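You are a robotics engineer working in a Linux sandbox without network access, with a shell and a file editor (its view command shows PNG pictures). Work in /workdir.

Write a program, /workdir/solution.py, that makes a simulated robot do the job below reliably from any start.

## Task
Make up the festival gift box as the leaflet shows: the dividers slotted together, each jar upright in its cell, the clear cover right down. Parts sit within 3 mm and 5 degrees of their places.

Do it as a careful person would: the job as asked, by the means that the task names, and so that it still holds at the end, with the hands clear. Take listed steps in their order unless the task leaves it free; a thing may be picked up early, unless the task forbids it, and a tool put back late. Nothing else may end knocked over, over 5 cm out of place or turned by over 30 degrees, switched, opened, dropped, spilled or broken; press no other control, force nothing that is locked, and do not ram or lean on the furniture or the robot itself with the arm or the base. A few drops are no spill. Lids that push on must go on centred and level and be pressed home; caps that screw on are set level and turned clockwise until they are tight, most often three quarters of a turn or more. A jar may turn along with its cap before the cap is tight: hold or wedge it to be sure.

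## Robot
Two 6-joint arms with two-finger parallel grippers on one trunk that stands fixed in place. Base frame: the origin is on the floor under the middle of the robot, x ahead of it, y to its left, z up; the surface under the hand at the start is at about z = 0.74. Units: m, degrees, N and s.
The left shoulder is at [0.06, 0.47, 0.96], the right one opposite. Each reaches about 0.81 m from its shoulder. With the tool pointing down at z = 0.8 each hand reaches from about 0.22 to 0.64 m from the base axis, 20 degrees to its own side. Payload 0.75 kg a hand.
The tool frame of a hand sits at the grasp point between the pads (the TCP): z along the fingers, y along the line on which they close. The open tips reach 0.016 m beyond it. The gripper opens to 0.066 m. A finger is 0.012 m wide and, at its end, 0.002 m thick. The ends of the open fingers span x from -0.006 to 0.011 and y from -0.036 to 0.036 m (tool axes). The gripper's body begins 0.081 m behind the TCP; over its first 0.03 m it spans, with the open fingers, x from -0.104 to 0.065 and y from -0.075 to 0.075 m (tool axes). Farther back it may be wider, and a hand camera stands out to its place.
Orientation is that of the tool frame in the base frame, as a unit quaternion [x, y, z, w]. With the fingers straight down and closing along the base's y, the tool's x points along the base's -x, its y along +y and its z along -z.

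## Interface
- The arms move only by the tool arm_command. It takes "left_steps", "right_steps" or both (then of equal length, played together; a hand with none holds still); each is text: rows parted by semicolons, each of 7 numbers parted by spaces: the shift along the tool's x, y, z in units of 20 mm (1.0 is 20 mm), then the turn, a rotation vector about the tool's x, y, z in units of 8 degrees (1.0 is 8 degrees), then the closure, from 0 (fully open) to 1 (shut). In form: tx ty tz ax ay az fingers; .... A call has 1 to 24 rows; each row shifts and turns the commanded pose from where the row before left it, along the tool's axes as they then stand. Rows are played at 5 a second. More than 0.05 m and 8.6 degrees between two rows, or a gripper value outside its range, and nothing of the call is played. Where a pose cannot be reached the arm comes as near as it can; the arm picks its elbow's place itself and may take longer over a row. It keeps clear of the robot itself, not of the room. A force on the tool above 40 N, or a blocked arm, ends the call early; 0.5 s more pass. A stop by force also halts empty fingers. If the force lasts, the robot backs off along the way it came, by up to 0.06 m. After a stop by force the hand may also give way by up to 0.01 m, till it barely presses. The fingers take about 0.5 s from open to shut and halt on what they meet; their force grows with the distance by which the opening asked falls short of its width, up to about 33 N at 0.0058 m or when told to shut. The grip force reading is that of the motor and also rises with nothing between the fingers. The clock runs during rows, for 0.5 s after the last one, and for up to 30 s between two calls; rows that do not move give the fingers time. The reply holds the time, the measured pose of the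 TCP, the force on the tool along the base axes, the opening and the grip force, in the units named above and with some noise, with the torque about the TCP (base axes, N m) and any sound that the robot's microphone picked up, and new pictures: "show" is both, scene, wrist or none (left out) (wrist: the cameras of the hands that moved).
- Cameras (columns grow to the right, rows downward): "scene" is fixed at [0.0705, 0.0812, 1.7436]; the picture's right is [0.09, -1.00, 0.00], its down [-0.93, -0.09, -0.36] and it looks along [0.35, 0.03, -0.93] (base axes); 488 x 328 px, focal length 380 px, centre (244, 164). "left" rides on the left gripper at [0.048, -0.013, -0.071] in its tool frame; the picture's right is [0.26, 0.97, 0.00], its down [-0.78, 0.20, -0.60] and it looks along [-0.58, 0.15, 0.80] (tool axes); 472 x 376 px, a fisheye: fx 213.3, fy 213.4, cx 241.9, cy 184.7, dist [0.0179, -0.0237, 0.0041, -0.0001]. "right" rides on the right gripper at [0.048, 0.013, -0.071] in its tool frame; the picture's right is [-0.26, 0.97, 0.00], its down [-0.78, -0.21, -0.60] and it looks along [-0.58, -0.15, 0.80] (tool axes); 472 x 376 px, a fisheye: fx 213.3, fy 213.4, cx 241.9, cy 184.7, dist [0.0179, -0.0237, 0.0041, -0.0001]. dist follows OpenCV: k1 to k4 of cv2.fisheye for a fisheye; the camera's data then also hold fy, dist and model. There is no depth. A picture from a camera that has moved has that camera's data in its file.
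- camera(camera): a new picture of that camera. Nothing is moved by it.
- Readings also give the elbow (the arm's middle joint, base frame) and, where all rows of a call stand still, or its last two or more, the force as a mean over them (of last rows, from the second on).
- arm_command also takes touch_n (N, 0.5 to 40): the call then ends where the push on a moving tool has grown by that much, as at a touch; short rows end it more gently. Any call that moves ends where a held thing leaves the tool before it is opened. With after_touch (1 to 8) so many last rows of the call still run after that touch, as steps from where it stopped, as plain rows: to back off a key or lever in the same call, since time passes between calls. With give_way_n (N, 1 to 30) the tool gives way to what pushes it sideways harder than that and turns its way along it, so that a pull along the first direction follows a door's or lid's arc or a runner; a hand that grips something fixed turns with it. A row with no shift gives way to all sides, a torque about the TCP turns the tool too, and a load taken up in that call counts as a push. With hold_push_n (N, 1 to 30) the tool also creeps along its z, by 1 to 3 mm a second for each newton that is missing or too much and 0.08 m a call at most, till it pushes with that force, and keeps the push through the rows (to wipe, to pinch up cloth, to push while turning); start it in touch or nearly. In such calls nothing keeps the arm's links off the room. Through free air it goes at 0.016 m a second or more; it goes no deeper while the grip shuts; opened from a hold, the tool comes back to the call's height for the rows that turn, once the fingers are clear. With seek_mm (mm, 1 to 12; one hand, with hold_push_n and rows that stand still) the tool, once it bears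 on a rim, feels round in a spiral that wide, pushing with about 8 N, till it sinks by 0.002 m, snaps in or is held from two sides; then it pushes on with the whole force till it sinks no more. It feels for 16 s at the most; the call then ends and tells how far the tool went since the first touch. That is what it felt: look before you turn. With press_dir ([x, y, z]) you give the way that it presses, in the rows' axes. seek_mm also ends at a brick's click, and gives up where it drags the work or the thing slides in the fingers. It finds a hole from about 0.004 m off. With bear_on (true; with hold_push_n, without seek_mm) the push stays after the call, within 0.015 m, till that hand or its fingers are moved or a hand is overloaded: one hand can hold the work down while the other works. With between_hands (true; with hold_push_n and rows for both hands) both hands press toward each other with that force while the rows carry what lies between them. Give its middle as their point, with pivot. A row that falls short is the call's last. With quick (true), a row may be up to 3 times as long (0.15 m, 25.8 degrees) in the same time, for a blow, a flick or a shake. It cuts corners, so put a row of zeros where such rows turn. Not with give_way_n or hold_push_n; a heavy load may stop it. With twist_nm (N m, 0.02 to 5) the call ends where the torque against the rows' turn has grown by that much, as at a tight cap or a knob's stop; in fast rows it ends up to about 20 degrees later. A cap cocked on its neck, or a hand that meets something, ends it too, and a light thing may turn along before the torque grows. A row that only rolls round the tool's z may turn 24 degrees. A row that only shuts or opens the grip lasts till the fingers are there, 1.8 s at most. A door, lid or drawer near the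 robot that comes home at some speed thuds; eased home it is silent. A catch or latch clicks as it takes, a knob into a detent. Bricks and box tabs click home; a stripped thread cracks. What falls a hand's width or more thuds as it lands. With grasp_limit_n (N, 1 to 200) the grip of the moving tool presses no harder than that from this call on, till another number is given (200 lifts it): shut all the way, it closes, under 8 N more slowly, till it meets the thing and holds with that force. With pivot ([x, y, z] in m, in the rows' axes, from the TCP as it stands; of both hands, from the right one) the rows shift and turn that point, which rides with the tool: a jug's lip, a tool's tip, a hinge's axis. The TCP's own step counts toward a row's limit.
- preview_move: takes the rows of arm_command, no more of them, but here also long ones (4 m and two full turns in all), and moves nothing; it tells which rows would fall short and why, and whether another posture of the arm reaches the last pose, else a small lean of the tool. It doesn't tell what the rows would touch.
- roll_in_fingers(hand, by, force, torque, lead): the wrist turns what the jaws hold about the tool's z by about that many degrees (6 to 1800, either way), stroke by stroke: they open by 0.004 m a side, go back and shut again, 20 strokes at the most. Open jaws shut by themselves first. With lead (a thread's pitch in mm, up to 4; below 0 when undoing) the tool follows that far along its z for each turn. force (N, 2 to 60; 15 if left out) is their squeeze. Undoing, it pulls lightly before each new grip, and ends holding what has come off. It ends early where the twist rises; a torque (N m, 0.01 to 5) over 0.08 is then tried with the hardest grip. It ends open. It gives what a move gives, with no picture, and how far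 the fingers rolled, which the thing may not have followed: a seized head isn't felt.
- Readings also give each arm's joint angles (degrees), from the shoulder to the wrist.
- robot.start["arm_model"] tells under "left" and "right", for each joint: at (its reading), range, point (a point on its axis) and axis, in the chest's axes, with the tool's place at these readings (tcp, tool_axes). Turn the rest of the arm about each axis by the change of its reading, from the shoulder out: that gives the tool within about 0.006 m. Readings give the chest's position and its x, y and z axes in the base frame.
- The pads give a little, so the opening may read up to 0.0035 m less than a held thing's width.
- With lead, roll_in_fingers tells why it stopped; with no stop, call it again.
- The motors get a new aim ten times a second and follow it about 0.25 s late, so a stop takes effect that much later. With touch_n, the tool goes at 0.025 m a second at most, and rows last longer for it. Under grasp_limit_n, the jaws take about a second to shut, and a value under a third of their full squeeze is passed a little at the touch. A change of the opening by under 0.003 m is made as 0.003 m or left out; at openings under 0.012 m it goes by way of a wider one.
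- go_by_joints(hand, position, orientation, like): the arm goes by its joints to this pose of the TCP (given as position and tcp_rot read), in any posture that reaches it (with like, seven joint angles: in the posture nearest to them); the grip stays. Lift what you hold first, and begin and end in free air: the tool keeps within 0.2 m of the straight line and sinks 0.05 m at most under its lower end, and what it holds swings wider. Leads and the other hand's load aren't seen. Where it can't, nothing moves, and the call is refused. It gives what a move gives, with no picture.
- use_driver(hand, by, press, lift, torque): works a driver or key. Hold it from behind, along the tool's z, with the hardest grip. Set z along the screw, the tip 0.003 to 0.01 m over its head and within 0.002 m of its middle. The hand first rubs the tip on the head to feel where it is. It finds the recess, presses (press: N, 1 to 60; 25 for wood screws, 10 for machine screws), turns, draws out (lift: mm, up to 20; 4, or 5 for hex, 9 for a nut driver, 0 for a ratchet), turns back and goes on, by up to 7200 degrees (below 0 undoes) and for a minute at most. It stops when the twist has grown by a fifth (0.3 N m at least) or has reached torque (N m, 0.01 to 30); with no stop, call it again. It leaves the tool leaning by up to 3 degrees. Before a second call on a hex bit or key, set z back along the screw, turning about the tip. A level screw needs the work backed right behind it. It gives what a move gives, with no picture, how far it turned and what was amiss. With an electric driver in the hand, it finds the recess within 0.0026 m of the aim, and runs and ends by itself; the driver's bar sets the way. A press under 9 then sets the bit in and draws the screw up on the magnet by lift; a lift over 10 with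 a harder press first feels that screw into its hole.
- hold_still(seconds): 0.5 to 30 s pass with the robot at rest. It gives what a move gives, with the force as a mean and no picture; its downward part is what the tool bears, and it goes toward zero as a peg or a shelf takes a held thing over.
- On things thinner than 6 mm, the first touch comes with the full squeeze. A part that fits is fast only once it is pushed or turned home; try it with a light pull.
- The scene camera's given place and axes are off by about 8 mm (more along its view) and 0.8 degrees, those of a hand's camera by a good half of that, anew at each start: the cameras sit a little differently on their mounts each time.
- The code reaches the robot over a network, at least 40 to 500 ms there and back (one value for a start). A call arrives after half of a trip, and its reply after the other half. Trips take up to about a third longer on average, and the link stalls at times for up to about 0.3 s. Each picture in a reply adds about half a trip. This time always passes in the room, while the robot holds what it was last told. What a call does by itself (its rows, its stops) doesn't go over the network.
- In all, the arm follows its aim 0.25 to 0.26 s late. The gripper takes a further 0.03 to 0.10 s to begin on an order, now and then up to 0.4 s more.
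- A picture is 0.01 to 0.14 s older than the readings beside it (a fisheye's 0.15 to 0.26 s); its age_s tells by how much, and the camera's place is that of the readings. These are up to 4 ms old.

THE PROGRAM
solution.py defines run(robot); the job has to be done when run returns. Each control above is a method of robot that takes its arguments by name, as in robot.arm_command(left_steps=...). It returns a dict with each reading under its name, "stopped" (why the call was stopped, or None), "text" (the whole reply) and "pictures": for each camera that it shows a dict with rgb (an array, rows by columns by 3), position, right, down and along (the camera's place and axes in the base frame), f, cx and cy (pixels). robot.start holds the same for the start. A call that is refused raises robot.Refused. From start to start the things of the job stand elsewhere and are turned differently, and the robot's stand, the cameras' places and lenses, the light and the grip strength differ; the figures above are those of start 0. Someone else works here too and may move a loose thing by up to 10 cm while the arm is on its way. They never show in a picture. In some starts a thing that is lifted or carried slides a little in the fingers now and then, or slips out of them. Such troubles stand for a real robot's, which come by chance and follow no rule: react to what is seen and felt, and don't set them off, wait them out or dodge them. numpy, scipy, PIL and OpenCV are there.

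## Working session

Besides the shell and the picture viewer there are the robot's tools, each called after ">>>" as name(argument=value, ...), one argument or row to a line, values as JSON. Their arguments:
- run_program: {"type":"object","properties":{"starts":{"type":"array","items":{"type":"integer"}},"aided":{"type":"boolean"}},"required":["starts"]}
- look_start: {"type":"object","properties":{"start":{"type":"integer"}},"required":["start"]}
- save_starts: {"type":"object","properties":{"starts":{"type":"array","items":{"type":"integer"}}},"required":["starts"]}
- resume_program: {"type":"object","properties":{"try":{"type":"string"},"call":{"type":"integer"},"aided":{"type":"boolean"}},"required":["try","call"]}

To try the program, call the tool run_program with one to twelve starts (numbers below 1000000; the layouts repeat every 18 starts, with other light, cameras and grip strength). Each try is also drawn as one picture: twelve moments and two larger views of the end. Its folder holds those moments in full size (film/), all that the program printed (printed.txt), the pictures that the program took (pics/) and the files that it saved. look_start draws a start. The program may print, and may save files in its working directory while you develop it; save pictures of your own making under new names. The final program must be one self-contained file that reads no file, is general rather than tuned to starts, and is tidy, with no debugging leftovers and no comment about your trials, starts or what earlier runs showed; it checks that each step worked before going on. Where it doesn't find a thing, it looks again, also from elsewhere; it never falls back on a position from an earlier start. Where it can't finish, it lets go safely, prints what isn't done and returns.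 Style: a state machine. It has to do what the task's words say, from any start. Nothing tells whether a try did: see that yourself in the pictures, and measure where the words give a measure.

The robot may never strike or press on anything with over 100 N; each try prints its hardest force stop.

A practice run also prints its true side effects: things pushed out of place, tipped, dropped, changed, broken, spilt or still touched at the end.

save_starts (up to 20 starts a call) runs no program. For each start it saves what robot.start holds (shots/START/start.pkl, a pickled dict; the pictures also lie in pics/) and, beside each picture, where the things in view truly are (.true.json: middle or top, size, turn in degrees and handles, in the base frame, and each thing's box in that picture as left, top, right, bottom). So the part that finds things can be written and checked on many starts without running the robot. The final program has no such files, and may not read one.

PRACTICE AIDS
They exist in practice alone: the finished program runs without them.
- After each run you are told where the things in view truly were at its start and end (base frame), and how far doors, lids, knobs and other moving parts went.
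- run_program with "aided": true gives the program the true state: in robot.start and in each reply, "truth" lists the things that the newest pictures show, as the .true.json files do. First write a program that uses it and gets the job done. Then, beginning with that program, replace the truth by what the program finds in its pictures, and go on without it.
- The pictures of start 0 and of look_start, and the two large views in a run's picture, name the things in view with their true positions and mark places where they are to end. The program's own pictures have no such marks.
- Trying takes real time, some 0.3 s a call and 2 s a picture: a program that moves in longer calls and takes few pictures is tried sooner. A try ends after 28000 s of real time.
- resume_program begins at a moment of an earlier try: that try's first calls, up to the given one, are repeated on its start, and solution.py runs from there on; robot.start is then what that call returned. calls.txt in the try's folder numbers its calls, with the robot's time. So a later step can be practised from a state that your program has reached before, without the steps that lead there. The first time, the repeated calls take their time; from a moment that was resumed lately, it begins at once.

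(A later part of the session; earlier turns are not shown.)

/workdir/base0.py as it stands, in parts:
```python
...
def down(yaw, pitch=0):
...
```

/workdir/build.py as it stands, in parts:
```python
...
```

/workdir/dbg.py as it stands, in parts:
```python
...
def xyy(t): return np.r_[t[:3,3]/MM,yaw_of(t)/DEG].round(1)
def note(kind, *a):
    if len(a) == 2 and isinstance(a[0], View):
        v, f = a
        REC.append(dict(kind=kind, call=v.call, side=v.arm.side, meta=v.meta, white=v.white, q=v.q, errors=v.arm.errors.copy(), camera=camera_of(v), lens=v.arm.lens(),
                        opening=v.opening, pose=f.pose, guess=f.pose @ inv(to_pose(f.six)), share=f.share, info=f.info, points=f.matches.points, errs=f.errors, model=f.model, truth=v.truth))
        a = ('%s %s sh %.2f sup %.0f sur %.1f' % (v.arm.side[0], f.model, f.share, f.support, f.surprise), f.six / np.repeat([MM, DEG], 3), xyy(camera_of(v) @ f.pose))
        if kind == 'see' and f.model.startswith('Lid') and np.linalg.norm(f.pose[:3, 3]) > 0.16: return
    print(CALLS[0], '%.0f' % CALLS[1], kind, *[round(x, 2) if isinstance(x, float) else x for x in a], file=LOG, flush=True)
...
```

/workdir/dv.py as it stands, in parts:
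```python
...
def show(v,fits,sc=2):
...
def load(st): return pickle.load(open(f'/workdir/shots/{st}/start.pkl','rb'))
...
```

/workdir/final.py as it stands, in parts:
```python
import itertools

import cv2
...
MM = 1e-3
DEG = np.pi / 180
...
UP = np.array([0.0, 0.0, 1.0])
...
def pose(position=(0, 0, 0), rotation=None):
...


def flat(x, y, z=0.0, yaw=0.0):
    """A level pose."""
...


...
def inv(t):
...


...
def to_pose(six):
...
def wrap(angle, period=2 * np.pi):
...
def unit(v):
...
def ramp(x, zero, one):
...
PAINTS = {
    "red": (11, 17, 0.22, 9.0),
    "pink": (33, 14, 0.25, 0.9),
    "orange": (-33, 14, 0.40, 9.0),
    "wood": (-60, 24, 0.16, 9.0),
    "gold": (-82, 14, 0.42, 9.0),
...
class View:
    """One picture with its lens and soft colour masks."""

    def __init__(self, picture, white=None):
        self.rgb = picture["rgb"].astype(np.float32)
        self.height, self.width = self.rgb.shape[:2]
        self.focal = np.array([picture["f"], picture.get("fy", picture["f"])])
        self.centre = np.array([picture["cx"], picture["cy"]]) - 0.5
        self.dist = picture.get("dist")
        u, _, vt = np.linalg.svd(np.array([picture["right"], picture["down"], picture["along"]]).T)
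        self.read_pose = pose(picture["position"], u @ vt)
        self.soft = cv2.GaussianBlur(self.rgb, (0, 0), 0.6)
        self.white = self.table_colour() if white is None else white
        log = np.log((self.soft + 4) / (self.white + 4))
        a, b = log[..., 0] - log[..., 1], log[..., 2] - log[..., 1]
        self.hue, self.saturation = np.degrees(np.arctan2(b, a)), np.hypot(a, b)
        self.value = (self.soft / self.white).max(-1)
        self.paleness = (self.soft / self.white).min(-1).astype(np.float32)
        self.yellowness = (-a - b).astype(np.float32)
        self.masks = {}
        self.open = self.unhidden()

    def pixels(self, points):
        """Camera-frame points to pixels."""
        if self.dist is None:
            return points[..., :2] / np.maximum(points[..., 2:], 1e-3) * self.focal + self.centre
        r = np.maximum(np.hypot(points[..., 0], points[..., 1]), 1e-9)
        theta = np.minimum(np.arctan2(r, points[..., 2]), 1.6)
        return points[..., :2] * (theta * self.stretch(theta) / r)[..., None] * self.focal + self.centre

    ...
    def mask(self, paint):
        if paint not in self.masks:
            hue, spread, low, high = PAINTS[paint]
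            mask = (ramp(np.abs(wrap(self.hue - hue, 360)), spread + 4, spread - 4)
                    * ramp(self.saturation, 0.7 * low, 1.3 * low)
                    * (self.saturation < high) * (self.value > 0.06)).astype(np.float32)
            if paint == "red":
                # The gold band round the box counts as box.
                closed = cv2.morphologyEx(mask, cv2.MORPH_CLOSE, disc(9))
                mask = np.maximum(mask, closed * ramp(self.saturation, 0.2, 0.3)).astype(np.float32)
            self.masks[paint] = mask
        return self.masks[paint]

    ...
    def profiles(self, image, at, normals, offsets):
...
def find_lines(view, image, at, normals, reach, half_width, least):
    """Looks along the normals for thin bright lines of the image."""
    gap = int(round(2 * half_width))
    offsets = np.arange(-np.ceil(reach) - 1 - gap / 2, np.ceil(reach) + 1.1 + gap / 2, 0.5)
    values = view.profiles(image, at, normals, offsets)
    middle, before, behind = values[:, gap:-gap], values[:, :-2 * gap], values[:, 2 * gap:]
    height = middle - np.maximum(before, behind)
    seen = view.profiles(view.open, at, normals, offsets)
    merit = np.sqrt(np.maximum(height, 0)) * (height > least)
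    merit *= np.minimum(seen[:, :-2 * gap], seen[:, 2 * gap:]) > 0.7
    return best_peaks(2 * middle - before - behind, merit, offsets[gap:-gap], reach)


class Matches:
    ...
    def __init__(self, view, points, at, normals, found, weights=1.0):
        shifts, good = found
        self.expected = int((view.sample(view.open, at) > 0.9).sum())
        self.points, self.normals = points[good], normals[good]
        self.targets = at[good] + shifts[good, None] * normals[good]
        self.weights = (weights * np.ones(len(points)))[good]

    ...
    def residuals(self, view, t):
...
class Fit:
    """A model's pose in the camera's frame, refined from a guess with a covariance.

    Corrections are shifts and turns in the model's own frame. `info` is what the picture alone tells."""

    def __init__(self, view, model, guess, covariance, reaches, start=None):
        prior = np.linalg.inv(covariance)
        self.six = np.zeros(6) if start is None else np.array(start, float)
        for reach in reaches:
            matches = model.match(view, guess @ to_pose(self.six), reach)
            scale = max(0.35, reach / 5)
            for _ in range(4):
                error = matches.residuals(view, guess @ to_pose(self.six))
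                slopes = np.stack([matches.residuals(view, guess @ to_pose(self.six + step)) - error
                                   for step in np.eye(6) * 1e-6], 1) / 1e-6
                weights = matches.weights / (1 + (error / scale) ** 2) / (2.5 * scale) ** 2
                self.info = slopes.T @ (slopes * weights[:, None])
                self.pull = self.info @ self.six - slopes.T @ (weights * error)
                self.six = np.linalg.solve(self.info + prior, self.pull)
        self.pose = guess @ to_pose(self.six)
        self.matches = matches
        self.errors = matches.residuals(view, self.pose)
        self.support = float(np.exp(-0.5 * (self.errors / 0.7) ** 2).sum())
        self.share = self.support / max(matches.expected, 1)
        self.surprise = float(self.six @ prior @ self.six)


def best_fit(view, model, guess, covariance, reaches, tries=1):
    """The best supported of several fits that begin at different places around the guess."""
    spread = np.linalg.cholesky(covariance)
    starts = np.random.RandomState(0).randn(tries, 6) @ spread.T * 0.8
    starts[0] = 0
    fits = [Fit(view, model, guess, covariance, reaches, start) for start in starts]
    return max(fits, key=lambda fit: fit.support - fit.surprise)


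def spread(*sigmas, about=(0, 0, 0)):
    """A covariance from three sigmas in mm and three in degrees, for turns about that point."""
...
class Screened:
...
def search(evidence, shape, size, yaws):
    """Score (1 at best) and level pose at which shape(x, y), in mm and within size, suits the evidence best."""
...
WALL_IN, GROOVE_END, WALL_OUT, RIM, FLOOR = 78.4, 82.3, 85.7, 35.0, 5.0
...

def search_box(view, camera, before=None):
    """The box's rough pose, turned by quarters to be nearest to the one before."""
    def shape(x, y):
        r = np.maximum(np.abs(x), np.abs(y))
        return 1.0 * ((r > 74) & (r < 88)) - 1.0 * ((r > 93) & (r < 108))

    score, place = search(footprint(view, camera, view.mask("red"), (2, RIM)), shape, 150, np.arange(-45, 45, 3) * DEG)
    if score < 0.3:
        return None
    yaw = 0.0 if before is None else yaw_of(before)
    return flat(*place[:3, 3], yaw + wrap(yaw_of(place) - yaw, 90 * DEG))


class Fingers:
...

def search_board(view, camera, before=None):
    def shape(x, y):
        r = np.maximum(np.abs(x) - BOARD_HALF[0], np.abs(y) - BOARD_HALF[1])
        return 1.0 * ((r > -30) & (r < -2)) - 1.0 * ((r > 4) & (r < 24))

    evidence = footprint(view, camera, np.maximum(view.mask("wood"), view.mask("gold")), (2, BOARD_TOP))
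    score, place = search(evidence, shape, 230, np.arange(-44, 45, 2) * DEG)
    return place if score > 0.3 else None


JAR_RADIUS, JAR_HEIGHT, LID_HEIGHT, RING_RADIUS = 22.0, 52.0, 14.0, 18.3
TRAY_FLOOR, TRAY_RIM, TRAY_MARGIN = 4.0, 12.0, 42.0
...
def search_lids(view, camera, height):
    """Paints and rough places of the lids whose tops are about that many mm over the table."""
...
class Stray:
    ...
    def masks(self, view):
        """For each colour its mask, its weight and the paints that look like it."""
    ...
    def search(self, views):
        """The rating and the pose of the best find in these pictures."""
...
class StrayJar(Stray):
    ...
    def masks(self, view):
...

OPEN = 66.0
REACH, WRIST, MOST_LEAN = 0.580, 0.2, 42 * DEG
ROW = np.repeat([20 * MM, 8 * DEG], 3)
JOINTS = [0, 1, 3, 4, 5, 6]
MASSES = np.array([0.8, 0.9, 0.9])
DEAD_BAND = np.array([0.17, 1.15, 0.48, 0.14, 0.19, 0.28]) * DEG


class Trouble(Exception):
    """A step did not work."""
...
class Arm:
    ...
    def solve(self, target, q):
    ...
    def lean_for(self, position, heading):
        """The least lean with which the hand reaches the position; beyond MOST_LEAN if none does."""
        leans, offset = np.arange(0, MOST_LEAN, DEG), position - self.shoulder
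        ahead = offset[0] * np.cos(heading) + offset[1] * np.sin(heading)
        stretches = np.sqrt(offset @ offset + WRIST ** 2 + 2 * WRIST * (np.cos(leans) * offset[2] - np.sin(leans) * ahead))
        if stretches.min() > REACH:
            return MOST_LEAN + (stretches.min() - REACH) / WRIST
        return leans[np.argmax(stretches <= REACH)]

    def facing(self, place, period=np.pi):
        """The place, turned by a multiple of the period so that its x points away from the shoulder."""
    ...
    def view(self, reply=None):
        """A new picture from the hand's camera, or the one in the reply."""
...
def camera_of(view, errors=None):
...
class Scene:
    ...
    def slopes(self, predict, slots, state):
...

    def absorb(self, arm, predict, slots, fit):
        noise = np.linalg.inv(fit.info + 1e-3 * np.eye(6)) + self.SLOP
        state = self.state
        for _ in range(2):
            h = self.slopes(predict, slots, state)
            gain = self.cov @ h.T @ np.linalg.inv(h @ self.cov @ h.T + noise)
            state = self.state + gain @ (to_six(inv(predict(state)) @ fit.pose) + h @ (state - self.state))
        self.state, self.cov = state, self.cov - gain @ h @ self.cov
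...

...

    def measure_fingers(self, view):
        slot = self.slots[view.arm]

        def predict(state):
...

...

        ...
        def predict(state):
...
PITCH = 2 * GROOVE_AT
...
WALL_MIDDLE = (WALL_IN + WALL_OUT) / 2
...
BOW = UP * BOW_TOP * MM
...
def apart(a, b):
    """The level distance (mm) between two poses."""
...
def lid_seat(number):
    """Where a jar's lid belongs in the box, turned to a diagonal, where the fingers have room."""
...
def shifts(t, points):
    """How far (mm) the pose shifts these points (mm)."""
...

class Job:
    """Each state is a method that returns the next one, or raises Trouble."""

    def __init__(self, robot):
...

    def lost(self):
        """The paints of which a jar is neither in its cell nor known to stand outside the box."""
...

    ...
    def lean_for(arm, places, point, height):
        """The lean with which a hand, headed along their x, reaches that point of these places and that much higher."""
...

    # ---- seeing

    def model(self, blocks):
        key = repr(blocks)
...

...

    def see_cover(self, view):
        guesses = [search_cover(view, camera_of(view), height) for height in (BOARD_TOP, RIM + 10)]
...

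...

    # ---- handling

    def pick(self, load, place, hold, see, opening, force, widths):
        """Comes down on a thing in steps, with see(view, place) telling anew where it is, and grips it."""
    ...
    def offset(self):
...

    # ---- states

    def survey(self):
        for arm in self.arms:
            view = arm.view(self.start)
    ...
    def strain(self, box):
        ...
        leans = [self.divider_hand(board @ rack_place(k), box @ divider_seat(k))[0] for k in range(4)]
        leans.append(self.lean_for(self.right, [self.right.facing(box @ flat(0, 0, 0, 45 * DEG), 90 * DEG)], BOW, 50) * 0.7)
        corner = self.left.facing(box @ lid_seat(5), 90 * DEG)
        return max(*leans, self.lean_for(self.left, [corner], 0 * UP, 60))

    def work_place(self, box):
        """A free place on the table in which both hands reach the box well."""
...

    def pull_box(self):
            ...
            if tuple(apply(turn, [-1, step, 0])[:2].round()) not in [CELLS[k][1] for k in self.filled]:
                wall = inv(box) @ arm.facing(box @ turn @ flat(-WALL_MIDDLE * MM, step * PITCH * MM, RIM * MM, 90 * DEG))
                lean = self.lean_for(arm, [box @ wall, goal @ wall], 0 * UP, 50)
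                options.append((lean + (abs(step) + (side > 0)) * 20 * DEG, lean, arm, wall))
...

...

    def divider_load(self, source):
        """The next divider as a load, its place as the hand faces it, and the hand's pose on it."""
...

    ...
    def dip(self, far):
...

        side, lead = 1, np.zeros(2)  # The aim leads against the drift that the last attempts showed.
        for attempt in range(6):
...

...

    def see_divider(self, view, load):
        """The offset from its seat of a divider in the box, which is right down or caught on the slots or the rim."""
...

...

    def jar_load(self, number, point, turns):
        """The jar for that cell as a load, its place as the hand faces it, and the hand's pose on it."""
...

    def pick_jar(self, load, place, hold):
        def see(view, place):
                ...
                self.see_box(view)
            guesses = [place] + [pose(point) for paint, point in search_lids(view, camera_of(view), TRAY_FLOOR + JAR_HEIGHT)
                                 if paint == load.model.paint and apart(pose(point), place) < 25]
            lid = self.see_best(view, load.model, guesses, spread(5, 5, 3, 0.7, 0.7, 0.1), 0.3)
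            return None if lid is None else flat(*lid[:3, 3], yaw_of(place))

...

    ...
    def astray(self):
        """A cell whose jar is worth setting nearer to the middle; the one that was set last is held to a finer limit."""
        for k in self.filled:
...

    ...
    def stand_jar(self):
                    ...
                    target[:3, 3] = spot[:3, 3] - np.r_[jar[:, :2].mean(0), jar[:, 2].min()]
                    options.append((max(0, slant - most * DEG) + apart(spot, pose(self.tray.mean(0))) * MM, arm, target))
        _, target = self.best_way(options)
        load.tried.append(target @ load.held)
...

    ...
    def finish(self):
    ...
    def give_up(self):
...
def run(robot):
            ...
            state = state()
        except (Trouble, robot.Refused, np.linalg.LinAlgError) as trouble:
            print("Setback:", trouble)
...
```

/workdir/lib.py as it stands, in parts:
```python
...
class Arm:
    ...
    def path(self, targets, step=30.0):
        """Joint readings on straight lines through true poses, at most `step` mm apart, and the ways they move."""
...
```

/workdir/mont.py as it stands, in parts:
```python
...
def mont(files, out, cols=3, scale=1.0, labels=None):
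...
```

```bash
cd /workdir; python3 - <<'EOF'
def edit(p, pairs):
    s=open(p).read()
    for a,b in pairs:
        assert s.count(a)==1,(p,a,s.count(a))
        s=s.replace(a,b)
    open(p,'w').write(s)

edit('src/10_geometry.py',[('import itertools\n','''"""Makes up the festival gift box: four slotted dividers, nine jars and the clear cover.

Things are found by fitting their edges to the pictures of the hands' cameras. The same fits keep both arms
calibrated, and each part is steered into its seat by its measured offset from the box. The job itself is the state
machine `Job`. Poses are 4 x 4 matrices in metres and radians; sizes and tolerances are in mm unless told otherwise.
"""

import itertools
''')])
edit('src/20_view.py',[
('''            hue, spread, low, high = PAINTS[paint]
            mask = (ramp(np.abs(wrap(self.hue - hue, 360)), spread + 4, spread - 4)''',
'''            hue, width, low, high = PAINTS[paint]
            mask = (ramp(np.abs(wrap(self.hue - hue, 360)), width + 4, width - 4)'''),
('''    gap = int(round(2 * half_width))
    offsets = np.arange(-np.ceil(reach) - 1 - gap / 2, np.ceil(reach) + 1.1 + gap / 2, 0.5)
    values = view.profiles(image, at, normals, offsets)
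    middle, before, behind = values[:, gap:-gap], values[:, :-2 * gap], values[:, 2 * gap:]''',
'''    lag = int(round(2 * half_width))
    offsets = np.arange(-np.ceil(reach) - 1 - lag / 2, np.ceil(reach) + 1.1 + lag / 2, 0.5)
    values = view.profiles(image, at, normals, offsets)
    middle, before, behind = values[:, lag:-lag], values[:, :-2 * lag], values[:, 2 * lag:]'''),
('seen[:, :-2 * gap], seen[:, 2 * gap:]','seen[:, :-2 * lag], seen[:, 2 * lag:]'),
('offsets[gap:-gap]','offsets[lag:-lag]'),
('''        shifts, good = found
''','''        offsets, good = found
'''),
('at[good] + shifts[good, None]','at[good] + offsets[good, None]'),
('''                self.pull = self.info @ self.six - slopes.T @ (weights * error)
                self.six = np.linalg.solve(self.info + prior, self.pull)
        self.pose = guess @ to_pose(self.six)
        self.matches = matches
        self.errors = matches.residuals(view, self.pose)
        self.support = float(np.exp(-0.5 * (self.errors / 0.7) ** 2).sum())
''','''                self.six = np.linalg.solve(self.info + prior, self.info @ self.six - slopes.T @ (weights * error))
        self.pose = guess @ to_pose(self.six)
        note("matches", self, matches, view)
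        self.support = float(np.exp(-0.5 * (matches.residuals(view, self.pose) / 0.7) ** 2).sum())
'''),
('''    Corrections are shifts and turns in the model's own frame. `info` is what the picture alone tells."""''',
'''    Corrections are shifts and turns in the model's own frame. `info` is what the picture alone tells, `support`
    counts the edge points that agree, `share` is their part of those in view, `surprise` the distance from the guess.
    """'''),
('''    spread = np.linalg.cholesky(covariance)
    starts = np.random.RandomState(0).randn(tries, 6) @ spread.T * 0.8
''','''    starts = np.random.RandomState(0).randn(tries, 6) @ np.linalg.cholesky(covariance).T * 0.8
'''),
('''        if self.dist is None:
            return points[..., :2] / np.maximum(points[..., 2:], 1e-3) * self.focal + self.centre
''',''),
('''        if self.dist is None:
            return unit(np.concatenate([m, np.ones_like(m[..., :1])], -1))
''',''),
('''        if self.dist is None:
            return np.ones(self.rgb.shape[:2], np.float32)
''',''),
('''picture.get("fy", picture["f"])''','picture["fy"]'),
('picture.get("dist")','picture["dist"]'),
('"""One picture with its lens and soft colour masks."""','"""One picture from a hand\'s camera, with its fisheye lens and soft colour masks."""'),
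])
edit('src/30_things.py',[
('''def search_board(view, camera, before=None):
''','''def search_board(view, camera, _before):
    """The board's rough pose; its rack is at the near end."""
'''),
('def search_box(view, camera, before=None):','def search_box(view, camera, before):'),
])
edit('src/40_arm.py',[
('''        stretches = np.sqrt(offset @ offset + WRIST ** 2 + 2 * WRIST * (np.cos(leans) * offset[2] - np.sin(leans) * ahead))
''','''        outward = np.cos(leans) * offset[2] - np.sin(leans) * ahead
        stretches = np.sqrt(offset @ offset + WRIST ** 2 + 2 * WRIST * outward)
'''),
('''OPEN = 66.0
REACH, WRIST, MOST_LEAN = 0.580, 0.2, 42 * DEG
ROW = np.repeat([20 * MM, 8 * DEG], 3)
JOINTS = [0, 1, 3, 4, 5, 6]
MASSES = np.array([0.8, 0.9, 0.9])
DEAD_BAND = np.array([0.17, 1.15, 0.48, 0.14, 0.19, 0.28]) * DEG
''','''OPEN = 66.0
REACH, WRIST = 0.580, 0.2  # m from the shoulder to the wrist at most, and from there to the TCP
MOST_LEAN = 42 * DEG
ROW = np.repeat([20 * MM, 8 * DEG], 3)  # the units of arm_command
JOINTS = [0, 1, 3, 4, 5, 6]  # the readings that belong to moving joints
MASSES = np.array([0.8, 0.9, 0.9])  # kg of upper arm, forearm and hand
DEAD_BAND = np.array([0.17, 1.15, 0.48, 0.14, 0.19, 0.28]) * DEG  # first guess; each arm learns its own
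'''),
])
edit('src/50_scene.py',[
('def absorb(self, arm, predict, slots, fit):\n','def absorb(self, arm, predict, slots, fit):\n        """The Kalman step for a fit of which predict(state) is the expected pose."""\n'),
('    def measure_fingers(self, view):\n','    def measure_fingers(self, view):\n        """Learns the camera\'s mount from where the fingers show."""\n'),
])
edit('src/60_job.py',[
('''        leans.append(self.lean_for(self.right, [self.right.facing(box @ flat(0, 0, 0, 45 * DEG), 90 * DEG)], BOW, 50) * 0.7)
        corner = self.left.facing(box @ lid_seat(5), 90 * DEG)
        return max(*leans, self.lean_for(self.left, [corner], 0 * UP, 60))
''','''        cover = self.right.facing(box @ flat(0, 0, 0, 45 * DEG), 90 * DEG)
        corner = self.left.facing(box @ lid_seat(5), 90 * DEG)
        leans += [0.7 * self.lean_for(self.right, [cover], BOW, 50), self.lean_for(self.left, [corner], 0 * UP, 60)]
        return max(leans)
'''),
('''                wall = inv(box) @ arm.facing(box @ turn @ flat(-WALL_MIDDLE * MM, step * PITCH * MM, RIM * MM, 90 * DEG))
''','''                wall = turn @ flat(-WALL_MIDDLE * MM, step * PITCH * MM, RIM * MM, 90 * DEG)
                wall = inv(box) @ arm.facing(box @ wall)
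'''),
('''            guesses = [place] + [pose(point) for paint, point in search_lids(view, camera_of(view), TRAY_FLOOR + JAR_HEIGHT)
                                 if paint == load.model.paint and apart(pose(point), place) < 25]
''','''            lids = search_lids(view, camera_of(view), TRAY_FLOOR + JAR_HEIGHT)
            guesses = [place] + [pose(point) for paint, point in lids
                                 if paint == load.model.paint and apart(pose(point), place) < 25]
'''),
('''"""A cell whose jar is worth setting nearer to the middle; the one that was set last is held to a finer limit."""''',
 '''"""A cell whose jar is worth setting nearer to the middle; the jar just set is held to a finer limit."""'''),
('''                    options.append((max(0, slant - most * DEG) + apart(spot, pose(self.tray.mean(0))) * MM, arm, target))
''','''                    cost = max(0, slant - most * DEG) + apart(spot, pose(self.tray.mean(0))) * MM
                    options.append((cost, arm, target))
'''),
('  # The aim leads against the drift that the last attempts showed.','  # mm by which the aim works against the corner\'s drift, along and aside'),
('np.linalg.LinAlgError) as trouble','ValueError) as trouble'),
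('''class Job:
    """Each state is a method that returns the next one, or raises Trouble."""
''','''class Bench:
    """What is known of the things on the table, and the skills for looking at them and handling them."""
'''),
('''    # ---- states

    def survey(self):
''','''
class Job(Bench):
    """The state machine: each state is a method that returns the next one, or raises Trouble.

    survey -> pull_box -> next_part, which goes by the leaflet's order and to which each of these returns:
        fetch_divider (or find_divider) -> seat_divider -> check_divider
        fetch_jar -> seat_jar -> set_jar_down, and centre_jar -> set_jar_down
        find_jar -> fetch_fallen -> stand_jar -> find_jar
        inspect
        fetch_cover -> seat_cover -> check_cover
    It ends with finish. Trouble leads to recover (and put_back), too much of it to give_up.
    """

    def survey(self):
        """Finds the box, the board and the jars; the views from several sides calibrate both arms."""
'''),
])
s=open('src/60_job.py').read()
# helpers that are no states go to the Bench
import re
def cut(name):
    global s
    m=re.search(r'(    @staticmethod\n)?    def %s\(.*?\n\n(?=    def |    @|\n|class )'%name,s,re.S)
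    s=s[:m.start()]+s[m.end():]; return m[0]
planning=''.join(cut(n) for n in ('strain','work_place','divider_load','jar_load'))
astray=cut('astray'); see_div=cut('see_divider')
handling=''.join(cut(n) for n in ('pick_jar','dip','holding','let_go'))
s=s.replace('    def lost(self):',astray+'    def lost(self):')
s=s.replace('    def see_cover(self, view):',see_div+'    def see_cover(self, view):')
s=s.replace('    # ---- seeing\n\n','    # ---- seeing\n\n').replace('    # ---- handling\n\n','    # ---- planning\n\n'+planning+'    # ---- handling\n\n')
s=s.replace('\n\n\nclass Job(Bench):','\n\n'+handling+'\nclass Job(Bench):')
open('src/60_job.py','w').write(s)
edit('dbg.py',[('''def note(kind, *a):
''','''def note(kind, *a):
    if kind == 'matches': a[0].matches = a[1]; a[0].errors = a[1].residuals(a[2], a[0].pose); return
''')])
EOF
python3 build.py; python3 lint.py; python3 -c "import final"; sed -n '/^class Job/,$p' final.py | grep -n "    def "; sed -n '/^class Bench/,/^class Job/p' final.py | grep "    def \|# ----" | tr -s ' ' | cut -d'(' -f1 | tr '\n' ','
```

```text
unused local search_board _before
unused local masks view
undefined []
13:    def survey(self):
32:    def pull_box(self):
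60:    def next_part(self):
74:    def fetch_divider(self):
84:        def see(view, _):
100:    def find_divider(self):
118:        def see(view, place):
128:    def seat_divider(self):
146:    def check_divider(self):
169:    def fetch_jar(self):
181:    def seat_jar(self):
188:    def set_jar_down(self):
201:    def centre_jar(self):
211:    def inspect(self):
225:    def find_jar(self):
238:    def fetch_fallen(self):
253:        def see(view, place):
263:    def stand_jar(self):
289:    def fetch_cover(self):
298:        def see(view, place):
306:    def seat_cover(self):
319:    def check_cover(self):
335:    def finish(self):
339:    def put_back(self):
353:    def recover(self):
375:    def give_up(self):
 def __init__, def progress, def off_centre, def astray, def lost, def undone, # ---- moving about, def route, def travel, def clearance, def best_way, def other, def make_room, def park, def vantage, def look, def post, def nearer, def lean_for, def divider_hand, # ---- seeing, def model, def contents, def box_solid, def see_box, def see_board, def fit, def see, def see_best, def see_divider, def see_cover, def see_packed, def standing, def known, def in_box, def see_jars, def forget_jar, def see_all, def search, def spot, # ---- planning, def strain, def work_place, def divider_load, def jar_load, # ---- handling, def pick, def goal, def offset, def watch, def hover, def nudge, def release, def pick_jar, def see, def dip, def tilted, def holding, def let_go,
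```

```bash
cd /workdir; sed -n '/^class Job/,$p' final.py
```

```text
class Job(Bench):
    """The state machine: each state is a method that returns the next one, or raises Trouble.

    survey -> pull_box -> next_part, which goes by the leaflet's order and to which each of these returns:
        fetch_divider (or find_divider) -> seat_divider -> check_divider
        fetch_jar -> seat_jar -> set_jar_down, and centre_jar -> set_jar_down
        find_jar -> fetch_fallen -> stand_jar -> find_jar
        inspect
        fetch_cover -> seat_cover -> check_cover
    It ends with finish. Trouble leads to recover (and put_back), too much of it to give_up.
    """

    def survey(self):
        """Finds the box, the board and the jars; the views from several sides calibrate both arms."""
        for arm in self.arms:
            view = arm.view(self.start)
            self.scene.measure_fingers(view)
            self.see_all(view)
        self.search("the box and the board", lambda: len(self.scene.found) == 2)
        for arm, turns in ((self.right, (-30, 25)), (self.left, (40, -40))):
            if arm is self.right:
                self.see_all(self.look(arm, apply(self.scene.where("board"), [0.04, 0, 0.04]), 280, -15))
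            elif self.jars:
                self.see_all(self.look(arm, np.mean([point for _, point in self.jars], 0), 260))
            for turn in turns:
                self.see_all(self.look(arm, self.scene.where("box")[:3, 3], 250, turn))
        self.search("the jars", lambda: len(self.jars) >= 8)
        (x, y), size, angle = cv2.minAreaRect(np.float32([point[:2] / MM for _, point in self.jars]))
        self.tray = rectangle(flat(x * MM, y * MM, 0, angle * DEG), np.array(size) / 2 + TRAY_MARGIN)
        return self.pull_box

    def pull_box(self):
        """Draws the box by a wall to where the hands reach it well."""
        box = self.scene.where("box")
        goal = self.work_place(box)
        options = []
        for side, step, arm in itertools.product(range(4), (0, -1, 1), self.arms):
            turn = flat(0, 0, 0, side * 90 * DEG)
            if tuple(apply(turn, [-1, step, 0])[:2].round()) not in [CELLS[k][1] for k in self.filled]:
                wall = turn @ flat(-WALL_MIDDLE * MM, step * PITCH * MM, RIM * MM, 90 * DEG)
                wall = inv(box) @ arm.facing(box @ wall)
                lean = self.lean_for(arm, [box @ wall, goal @ wall], 0 * UP, 50)
                options.append((lean + (abs(step) + (side > 0)) * 20 * DEG, lean, arm, wall))
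        if self.strain(box) < self.strain(goal) + 5 * DEG or self.pulls >= 5 or not options:
            return self.next_part
        self.pulls += 1
        _, lean, arm, wall = by_cost(options)[0]
        hold = grasp(wall[:3, 3], yaw_of(wall), lean, 15)
        self.pick(Load(arm, None, None, None, None), box, hold, lambda view, _: self.see_box(view), 30, 25, (5, 11))
        held, self.load = self.load.held, None
        arm.move(raised(goal @ inv(held), 1), step=10, free=False)
        arm.grip(30)
        self.scene.put("box", arm.tool() @ held, 10)
        arm.rise(40)
        arm.opening = OPEN
        if self.see_box(self.look(arm, self.scene.where("box")[:3, 3], 220)) is None:
            raise Trouble("the box is not where it was drawn")
        return self.pull_box

    def next_part(self):
        self.box = self.scene.where("box")
        if len(self.seated) < 4:
            return self.check_divider if self.unchecked else self.fetch_divider
        if self.unchecked or self.covered:
            return self.finish if self.covered else self.check_cover
        if self.filled and self.disturbed and not self.lost():
            return self.inspect
        if self.astray() is not None:
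            return self.centre_jar
        if len(self.filled) < len(CELLS):
            return self.find_jar if self.lost() else self.fetch_jar
        return self.fetch_cover if self.inspected else self.inspect

    def fetch_divider(self):
        slots_up = len(self.seated) < 2
        rack = next((k for k, kind in self.racked.items() if kind in (None, slots_up)), None)
        if rack is None:
            return self.find_divider
        self.racked[rack] = self.racked.pop(rack)  # If this one fails, the others come first.
        board = self.scene.where("board")
        load, place, hold = self.divider_load(board @ rack_place(rack))
        on_board, load.rack = inv(board) @ place, rack

        def see(view, _):
            board = self.see_board(view)
            if board is not None and self.racked[rack] is None:
                gold, broken = top_edge(view, inv(camera_of(view)) @ board @ on_board)
                if gold > 0.3:
                    self.racked[rack] = broken > 0.25
                else:
                    del self.racked[rack]
            return board @ on_board if board is not None and self.racked.get(rack) == slots_up else None

        self.pick(load, place, hold, see, 20, 200, (1, 4.5))
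        del self.racked[rack]
        self.scene.loosen("board", 3)
        load.arm.rise(22, free=False)
        return self.seat_divider

    def find_divider(self):
        """Searches for a divider that is out of its place, and takes it up by its top edge."""
        for point in [self.mishap, beneath(self.scene.where("board")), beneath(self.box)] + SWEEP:
            found = self.spot(point, lambda: [StrayDivider(self.known())])
            if found:
                break
        else:
            self.racked = dict.fromkeys(range(4))
            raise Missing("cannot find a divider")
        finder, middle = found
        if abs(middle[2, 2]) < np.cos(40 * DEG):
            raise Missing("a divider has fallen flat")
        down = pose(-UP * HEIGHT / 2 * MM)
        along = middle[:3, 0]
        across = unit(np.cross(UP, along))
        upright = pose(middle[:3, 3], np.c_[along, across, np.cross(along, across)])
        load, place, hold = self.divider_load(upright @ down)

        def see(view, place):
            finder.add(view, camera_of(view))
            _, rating, found = finder.refine(place @ inv(down), spread(3, 2, 1.5, 0, 1, 1))
            return found @ down if rating > 0.2 else None

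        self.pick(load, place, hold, see, 30, 200, (1, 4.5))
        self.scene.loosen("board", 3)
        load.arm.rise(22, free=False)
        return self.seat_divider

    def seat_divider(self):
        """Dips one lower corner into its groove, then the other, and lowers the divider."""
        self.hover(by_corners((0, 0, DEPTH + 35), (0, DEPTH + 35)), 5)
        self.hover(by_corners((0.7, 0, DEPTH + 8), (0, DEPTH + 14)), 1.5)
        self.dip(far=False)
        self.dip(far=True)
        for height in (HEIGHT / 2 + 3, HEIGHT / 2 - 6, 0.5):
            along, aside, _ = self.offset()[:3, 3] / MM
            along, aside = along - np.clip(along + 0.5, -0.4, 1.5), aside - np.clip(aside / 2, -0.5, 0.5)
            highest = shifts(self.nudge(pose(np.array([along, aside, height]) * MM)), DIVIDER_CORNERS)[:, 2].max()
            if highest > DEPTH - 1:
                raise Trouble("the divider rests on the rim")
            if highest > height + 6:
                break  # It binds in the hand; between open fingers it slides down its grooves.
        self.unchecked = self.load
        self.release(14)
        return self.check_divider

    def check_divider(self):
        """Takes the divider up again unless it is seen to be right down."""
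        load = self.unchecked
        self.post(load.watcher)
        for turn in (None, 0, 25, -25):
            view = load.watcher.view() if turn is None else self.look(load.watcher, self.box[:3, 3], 230, turn, 30)
            offset = self.see_divider(view, load)
            if offset is not None and shifts(offset, DIVIDER_CORNERS)[:, 2].max() < 4:
                self.seated.append(load.number)
                self.unchecked = None
                return self.next_part
            if offset is not None and turn is not None:
                break
        else:
            self.unchecked, self.mishap = None, beneath(self.box)
            return self.find_divider
        self.post(load.watcher)
        load, place, hold = self.divider_load(self.box @ load.seat @ offset)
        in_box = inv(self.box) @ place
        self.pick(load, place, hold, lambda view, _: None if self.see_box(view) is None else self.box @ in_box,
                  20, 200, (1, 4.5))
        raise Trouble("the divider was not right down")

    def fetch_jar(self):
        number = next(k for k in range(len(CELLS)) if k not in self.filled)
        paint = CELLS[number][0]
        seat = self.box @ lid_seat(number)
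        point = min((jar[1] for jar in self.jars if jar[0] == paint), key=lambda point: apart(pose(point), seat))
        self.shunned = [point]
        self.pick_jar(*self.jar_load(number, point, lambda arm, _: arm.azimuth(point) + np.arange(-90, 91, 10) * DEG))
        self.shunned = []
        self.forget_jar(point)
        self.load.arm.rise(15, free=False)
        return self.seat_jar

    def seat_jar(self):
        self.hover(pose(UP * (JAR_HEIGHT + 14) * MM), 5)
        self.hover(pose(UP * (DEPTH + 6) * MM), 1.0)
        if self.nudge(pose(UP * (DEPTH - 12) * MM))[2, 3] > (DEPTH - 5) * MM:
            raise Trouble("the jar does not enter its cell")
        return self.set_jar_down

    def set_jar_down(self):
        load = self.load
        for _ in range(5):
            load.arm.reach(self.goal(pose(UP * 3 * MM)), within=0.9, step=8)
            off = shifts(self.nudge(pose(-UP * 0.7 * MM)), JAR_ENDS)
            if off[0, 2] < 1.3 and np.linalg.norm(off[:, :2], axis=1).max() < 1.4:
                break
        point = (load.seat @ self.offset())[:3, 3]
        lids = self.see_packed(self.release(60).view(), [load.number])
        self.filled[load.number] = lids.get(load.number, point)
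        self.inspected = False
        return self.next_part

    def centre_jar(self):
        number = self.astray()
        self.centrings[number] += 1
        point = apply(self.box, self.filled[number])
        self.pick_jar(*self.jar_load(number, point, lambda _, seat: [yaw_of(seat)]))
        del self.filled[number]
        self.load.arm.rise(3, free=False)
        self.watch()
        return self.set_jar_down

    def inspect(self):
        """Measures all the jars in the box from several sides."""
        seen = {k: [] for k in self.filled}
        point = raised(self.box, JAR_HEIGHT)[:3, 3]
        for count, turn in enumerate((30, -30, 0, 60, -60)):
            if count < 2 or not all(seen.values()):
                for k, lid in self.see_packed(self.look(self.nearer(point), point, 200, turn), seen).items():
                    seen[k].append(lid)
        self.filled = {k: np.mean(lids, 0) for k, lids in seen.items() if lids}
        if len(self.filled) < len(seen):
            raise Trouble("a jar does not stand in its cell")
        self.inspected, self.disturbed = True, False
        return self.next_part

    def find_jar(self):
        """Searches for the jars that are lost; nothing more goes into the box until all are accounted for."""
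        middle = beneath(pose(self.tray.mean(0)))
        for turn in (0, 40):
            self.see_all(self.look(self.nearer(middle), middle, 280, turn))
            if not self.lost():
                return self.next_part
        for point in [self.mishap, beneath(self.box), middle] + SWEEP:
            self.fallen = self.spot(point, lambda: [StrayJar(paint, self.known()) for paint in self.lost()])
            if self.fallen or not self.lost():
                return self.fetch_fallen if self.fallen else self.next_part
        raise Missing(f"cannot find one of the {self.lost()[0]} jars")

    def fetch_fallen(self):
        """Grips a jar that stands or lies anyhow across its upper end, so that the wrist can turn its lid upwards."""
        (finder, place), self.shunned = self.fallen, []
        top, axis = apply(place, UP * JAR_HEIGHT / 2 * MM), place[:3, 2]
        if axis[2] > np.cos(12 * DEG) and top[2] < TABLE_Z + (JAR_HEIGHT + 10) * MM and not self.in_box(top):
            self.jars.append((finder.paint, top))
            return self.next_part
        end, options = UP * (16 if axis[2] > -0.25 else -13) * MM, []
        for arm, turn, slant in itertools.product(self.arms, np.arange(0, 360, 10) * DEG, np.arange(-10, 176, 5) * DEG):
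            target = place @ pose(end, hand_down(turn, slant)) @ pose(-PAD - UP * 8 * MM)
            lean = np.arccos(-target[2, 2])
            if lean < 36 * DEG:
                options.append((max(0, slant - 40 * DEG) + 0.4 * lean + 0.5 * abs(target[2, 1]), arm, target))
        arm, target = self.best_way(options)

        def see(view, place):
            self.see_box(view)
            finder.add(view, camera_of(view))
            _, rating, found = finder.refine(place, spread(5, 5, 5, 0, 0, 0))
            return pose(found[:3, 3], place[:3, :3]) if rating > 0.2 else None

        self.pick(Load(arm, None, None, None, self.stand_jar), place, inv(place) @ target, see, 56, 30, (40, 50))
        arm.rise(40, free=False)
        return self.stand_jar

    def stand_jar(self):
        """Sets the jar that had fallen down in a free place near the tray's middle, as upright as the wrist allows."""
        load, options = self.load, []
        arm, slant = load.arm, np.arctan2(-load.held[0, 2], -load.held[2, 2])
        rims = np.vstack([CIRCLE * JAR_RADIUS + UP * side * JAR_HEIGHT / 2 for side in (1, -1)]) * MM
        for x in np.arange(self.tray[:, 0].min() + 30 * MM, self.tray[:, 0].max(), 15 * MM):
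            for y in np.arange(-0.48, 0.5, 15 * MM):
                spot = flat(x, y, TABLE_Z + (TRAY_FLOOR + 1) * MM)
                if (self.clearance(apply(spot, (CIRCLE * JAR_RADIUS + UP * 10) * MM)) < 10
                        or any(apart(spot, tried) < 45 for tried in load.tried)):
                    continue
                for turn, most in itertools.product((-70, -45, 0, 45, 70), (35, 48)):
                    target = pose(rotation=hand_down(arm.azimuth((x, y)) + turn * DEG, min(slant, most * DEG)))
                    jar = apply(target @ load.held, rims)
                    target[:3, 3] = spot[:3, 3] - np.r_[jar[:, :2].mean(0), jar[:, 2].min()]
                    cost = max(0, slant - most * DEG) + apart(spot, pose(self.tray.mean(0))) * MM
                    options.append((cost, arm, target))
        _, target = self.best_way(options)
        load.tried.append(target @ load.held)
        self.make_room(arm, target)
        self.travel(arm, raised(target, 20), 2)
        arm.reach(target, within=1.5, step=8, free=False)
        self.release(58)
        self.mishap = beneath(target)
        return self.find_jar

    def fetch_cover(self):
        self.search("the cover", lambda: self.cover is not None, self.scene.where("board")[:3, 3])
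        turn = flat(0, 0, 0, 45 * DEG)
        arm = self.nearer(self.cover[:3, 3])
        places = [arm.facing(t @ turn, 90 * DEG) for t in (self.cover, self.box @ COVER_SEAT)]
        lean = self.lean_for(arm, places, BOW, 70)
        place, seat = (t @ inv(turn) for t in places)
        self.cover = None

        def see(view, place):
            return self.see(view, Cover(), place, spread(6, 6, 4, 2, 2, 3), 0.45)

        load = Load(arm, Cover(), inv(self.box) @ seat, spread(2, 2, 3, 2, 2, 2), self.seat_cover)
        self.pick(load, place, grasp(BOW, 45 * DEG, lean + 3 * DEG, 19), see, OPEN, 200, (33, 45))
        arm.rise(40, free=False)
        return self.seat_cover

    def seat_cover(self):
        self.hover(pose(UP * (JAR_HEIGHT + 25) * MM), 5)
        self.hover(pose(UP * (RIM + 4) * MM), 0.9)
        for height in (RIM - 12, 8, -1.5):
            for _ in range(3):
                if shifts(self.nudge(pose(UP * height * MM)), COVER_CORNERS)[:, 2].max() < max(height + 4, 2):
                    break
            else:
                raise Trouble("the cover does not go down")
        self.unchecked = self.load
        self.release(OPEN)
        return self.check_cover

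    def check_cover(self):
        load, cover = self.unchecked, None
        for turn in (None, 35, -35):
            view = load.arm.view() if turn is None else self.look(load.arm, apply(self.box, BOW / 2), 250, turn)
            if self.see_box(view) is None:
                continue
            guesses = [raised(self.box @ load.seat, height) for height in (0, RIM / 2, RIM)]
            cover = self.see_best(view, load.model, guesses, spread(3, 3, 4, 3, 3, 2), 0.45)
            if cover is not None:
                off = shifts(inv(self.box @ load.seat) @ cover, COVER_CORNERS)
                if off[:, 2].mean() < 2.5 and off[:, 2].max() < 4:
                    self.covered, self.unchecked = True, None
                    return self.next_part
        self.cover, self.unchecked = cover, None
        raise Trouble("the cover is not seen to be right down")

    def finish(self):
        for arm in self.arms:
            self.park(arm)

    def put_back(self):
        """Sets the load down where it was taken from."""
        load = self.load
        target = load.origin @ inv(load.held)
        self.make_room(load.arm, target)
        self.travel(load.arm, raised(target, 25), 1.5)
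        load.arm.reach(raised(target, 1), within=1.0, step=8, free=False)
        self.release(min(load.width + 15, OPEN))
        if load.rack is not None:
            self.racked[load.rack] = load.number < 2
        self.mishap = beneath(load.origin)
        self.see_all(self.look(load.arm, self.mishap, 260))
        return self.pull_box

    def recover(self):
        """After a setback: goes on with the load if the hand still has it, else lets go and looks about."""
        load, self.disturbed = self.load, True
        if self.holding():
            load.arm.rise(max(10, (TRAVEL_Z - load.arm.tool()[2, 3]) / MM), free=False)
            load.setbacks += 1
            load.arm.unwind()
            return load.state if load.setbacks < 4 else self.put_back
        self.load, arm = None, self.busy
        self.mishap = beneath(arm.tool())
        if len(self.seated) == 4:
            self.jars = []  # Any of them may have been moved.
        self.let_go(arm)
        self.see_all(self.look(arm, self.mishap, 260))
        if load is not None:
            for turn in (40, -40):
                self.see_all(self.look(load.arm, self.mishap, 260, turn))
            if load.watcher:
                self.unchecked = load if self.in_box(self.mishap) else None
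                return self.check_divider if self.unchecked else self.find_divider
        return self.survey if self.tray is None else self.pull_box

    def give_up(self):
        if self.holding():
            self.put_back()
        self.let_go(self.busy)
        return self.finish


def run(robot):
    job = Job(robot)
    state, setbacks = job.survey, [0] * 15
    while state:
        try:
            state = state()
        except (Trouble, robot.Refused, ValueError) as trouble:
            print("Setback:", trouble)
            setbacks[job.progress()] += getattr(trouble, "weight", 1)
            count = setbacks[job.progress()]
            state = job.recover if count < 10 else job.give_up if count < 16 else None
    print("Not done: " + "; ".join(job.undone()) if job.undone() else "The gift box is made up.")
```

```bash
cd /workdir; cat > leaf.py <<'EOF'
from dv import *
import os
ims=[]
for lay in range(18):
    runs=[r for r in sorted(glob.glob('runs/0[123]*_start*')) if int(r.split('start')[1])%18==lay and os.path.exists(r+'/film')]
    f=sorted(glob.glob(runs[-1]+'/film/*.png'))[0]; im=np.array(Image.open(f).convert('RGB')); h,w=im.shape[:2]
    ims.append(im[int(h*.1):int(h*.62),int(w*.52):int(w*.9)])
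print(im.shape); mont(ims,'v/a.png',6,1.1)
EOF
python3 leaf.py
```

```text
(400, 640, 3)
```

View /workdir/v/a.png

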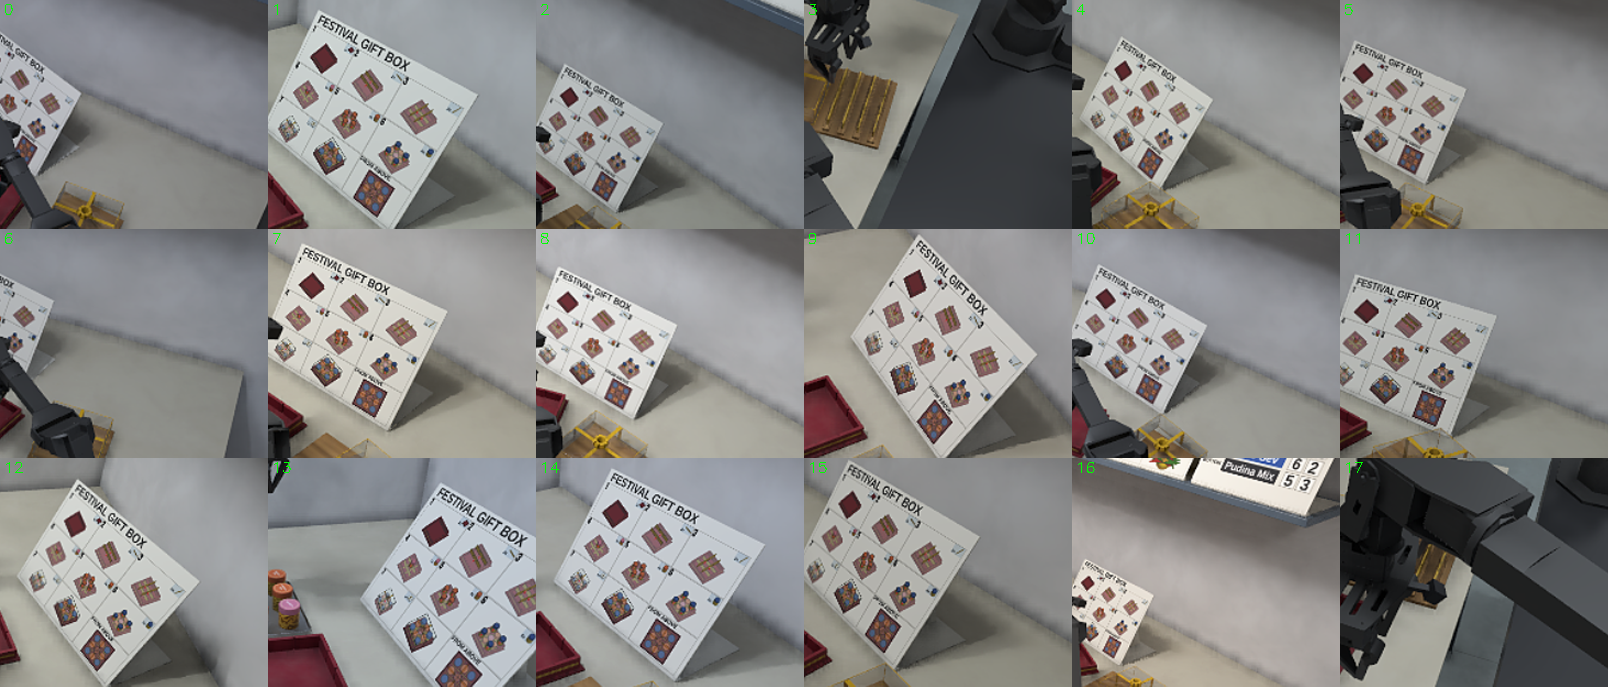

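```bash
cd /workdir; python3 - <<'EOF'
p='src/60_job.py'; s=open(p).read()
docs={
'next_part':"Chooses what comes next.",
'fetch_divider':"Takes a divider from the rack; on the way down its top edge tells whether its slots are up.",
'fetch_jar':"Takes the nearest jar of the paint that the next cell wants.",
'seat_jar':"Brings the jar over its cell and a little way in.",
'set_jar_down':"Stands the jar in the middle of its cell, and measures where it is once the fingers are off.",
'centre_jar':"Takes up a jar that stands off its cell's middle.",
'fetch_cover':"Takes the cover by its bow.",
'seat_cover':"Lowers the cover over the walls in stages, measuring after each.",
'check_cover':"Has the cover fetched again unless it is seen to be right down.",
'finish':"Takes both hands clear.",
'give_up':"Sets down what is held and lets go.",
}
for k,d in docs.items():
    a='    def %s(self):\n'%k; assert s.count(a)==1
    s=s.replace(a,a+'        """%s"""\n'%d)
a='''    state, setbacks = job.survey, [0] * 15
'''
assert a in s
s=s.replace(a,'''    state, setbacks = job.survey, collections.Counter()  # counted apart for each number of parts that are in place
''')
open(p,'w').write(s)
p='src/10_geometry.py'; s=open(p).read()
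s=s.replace('import itertools\n','import collections\nimport itertools\n'); open(p,'w').write(s)
EOF
python3 build.py dbg.py test_drop.py; python3 lint.py
```

```text
unused local search_board _before
unused local masks view
undefined []
```

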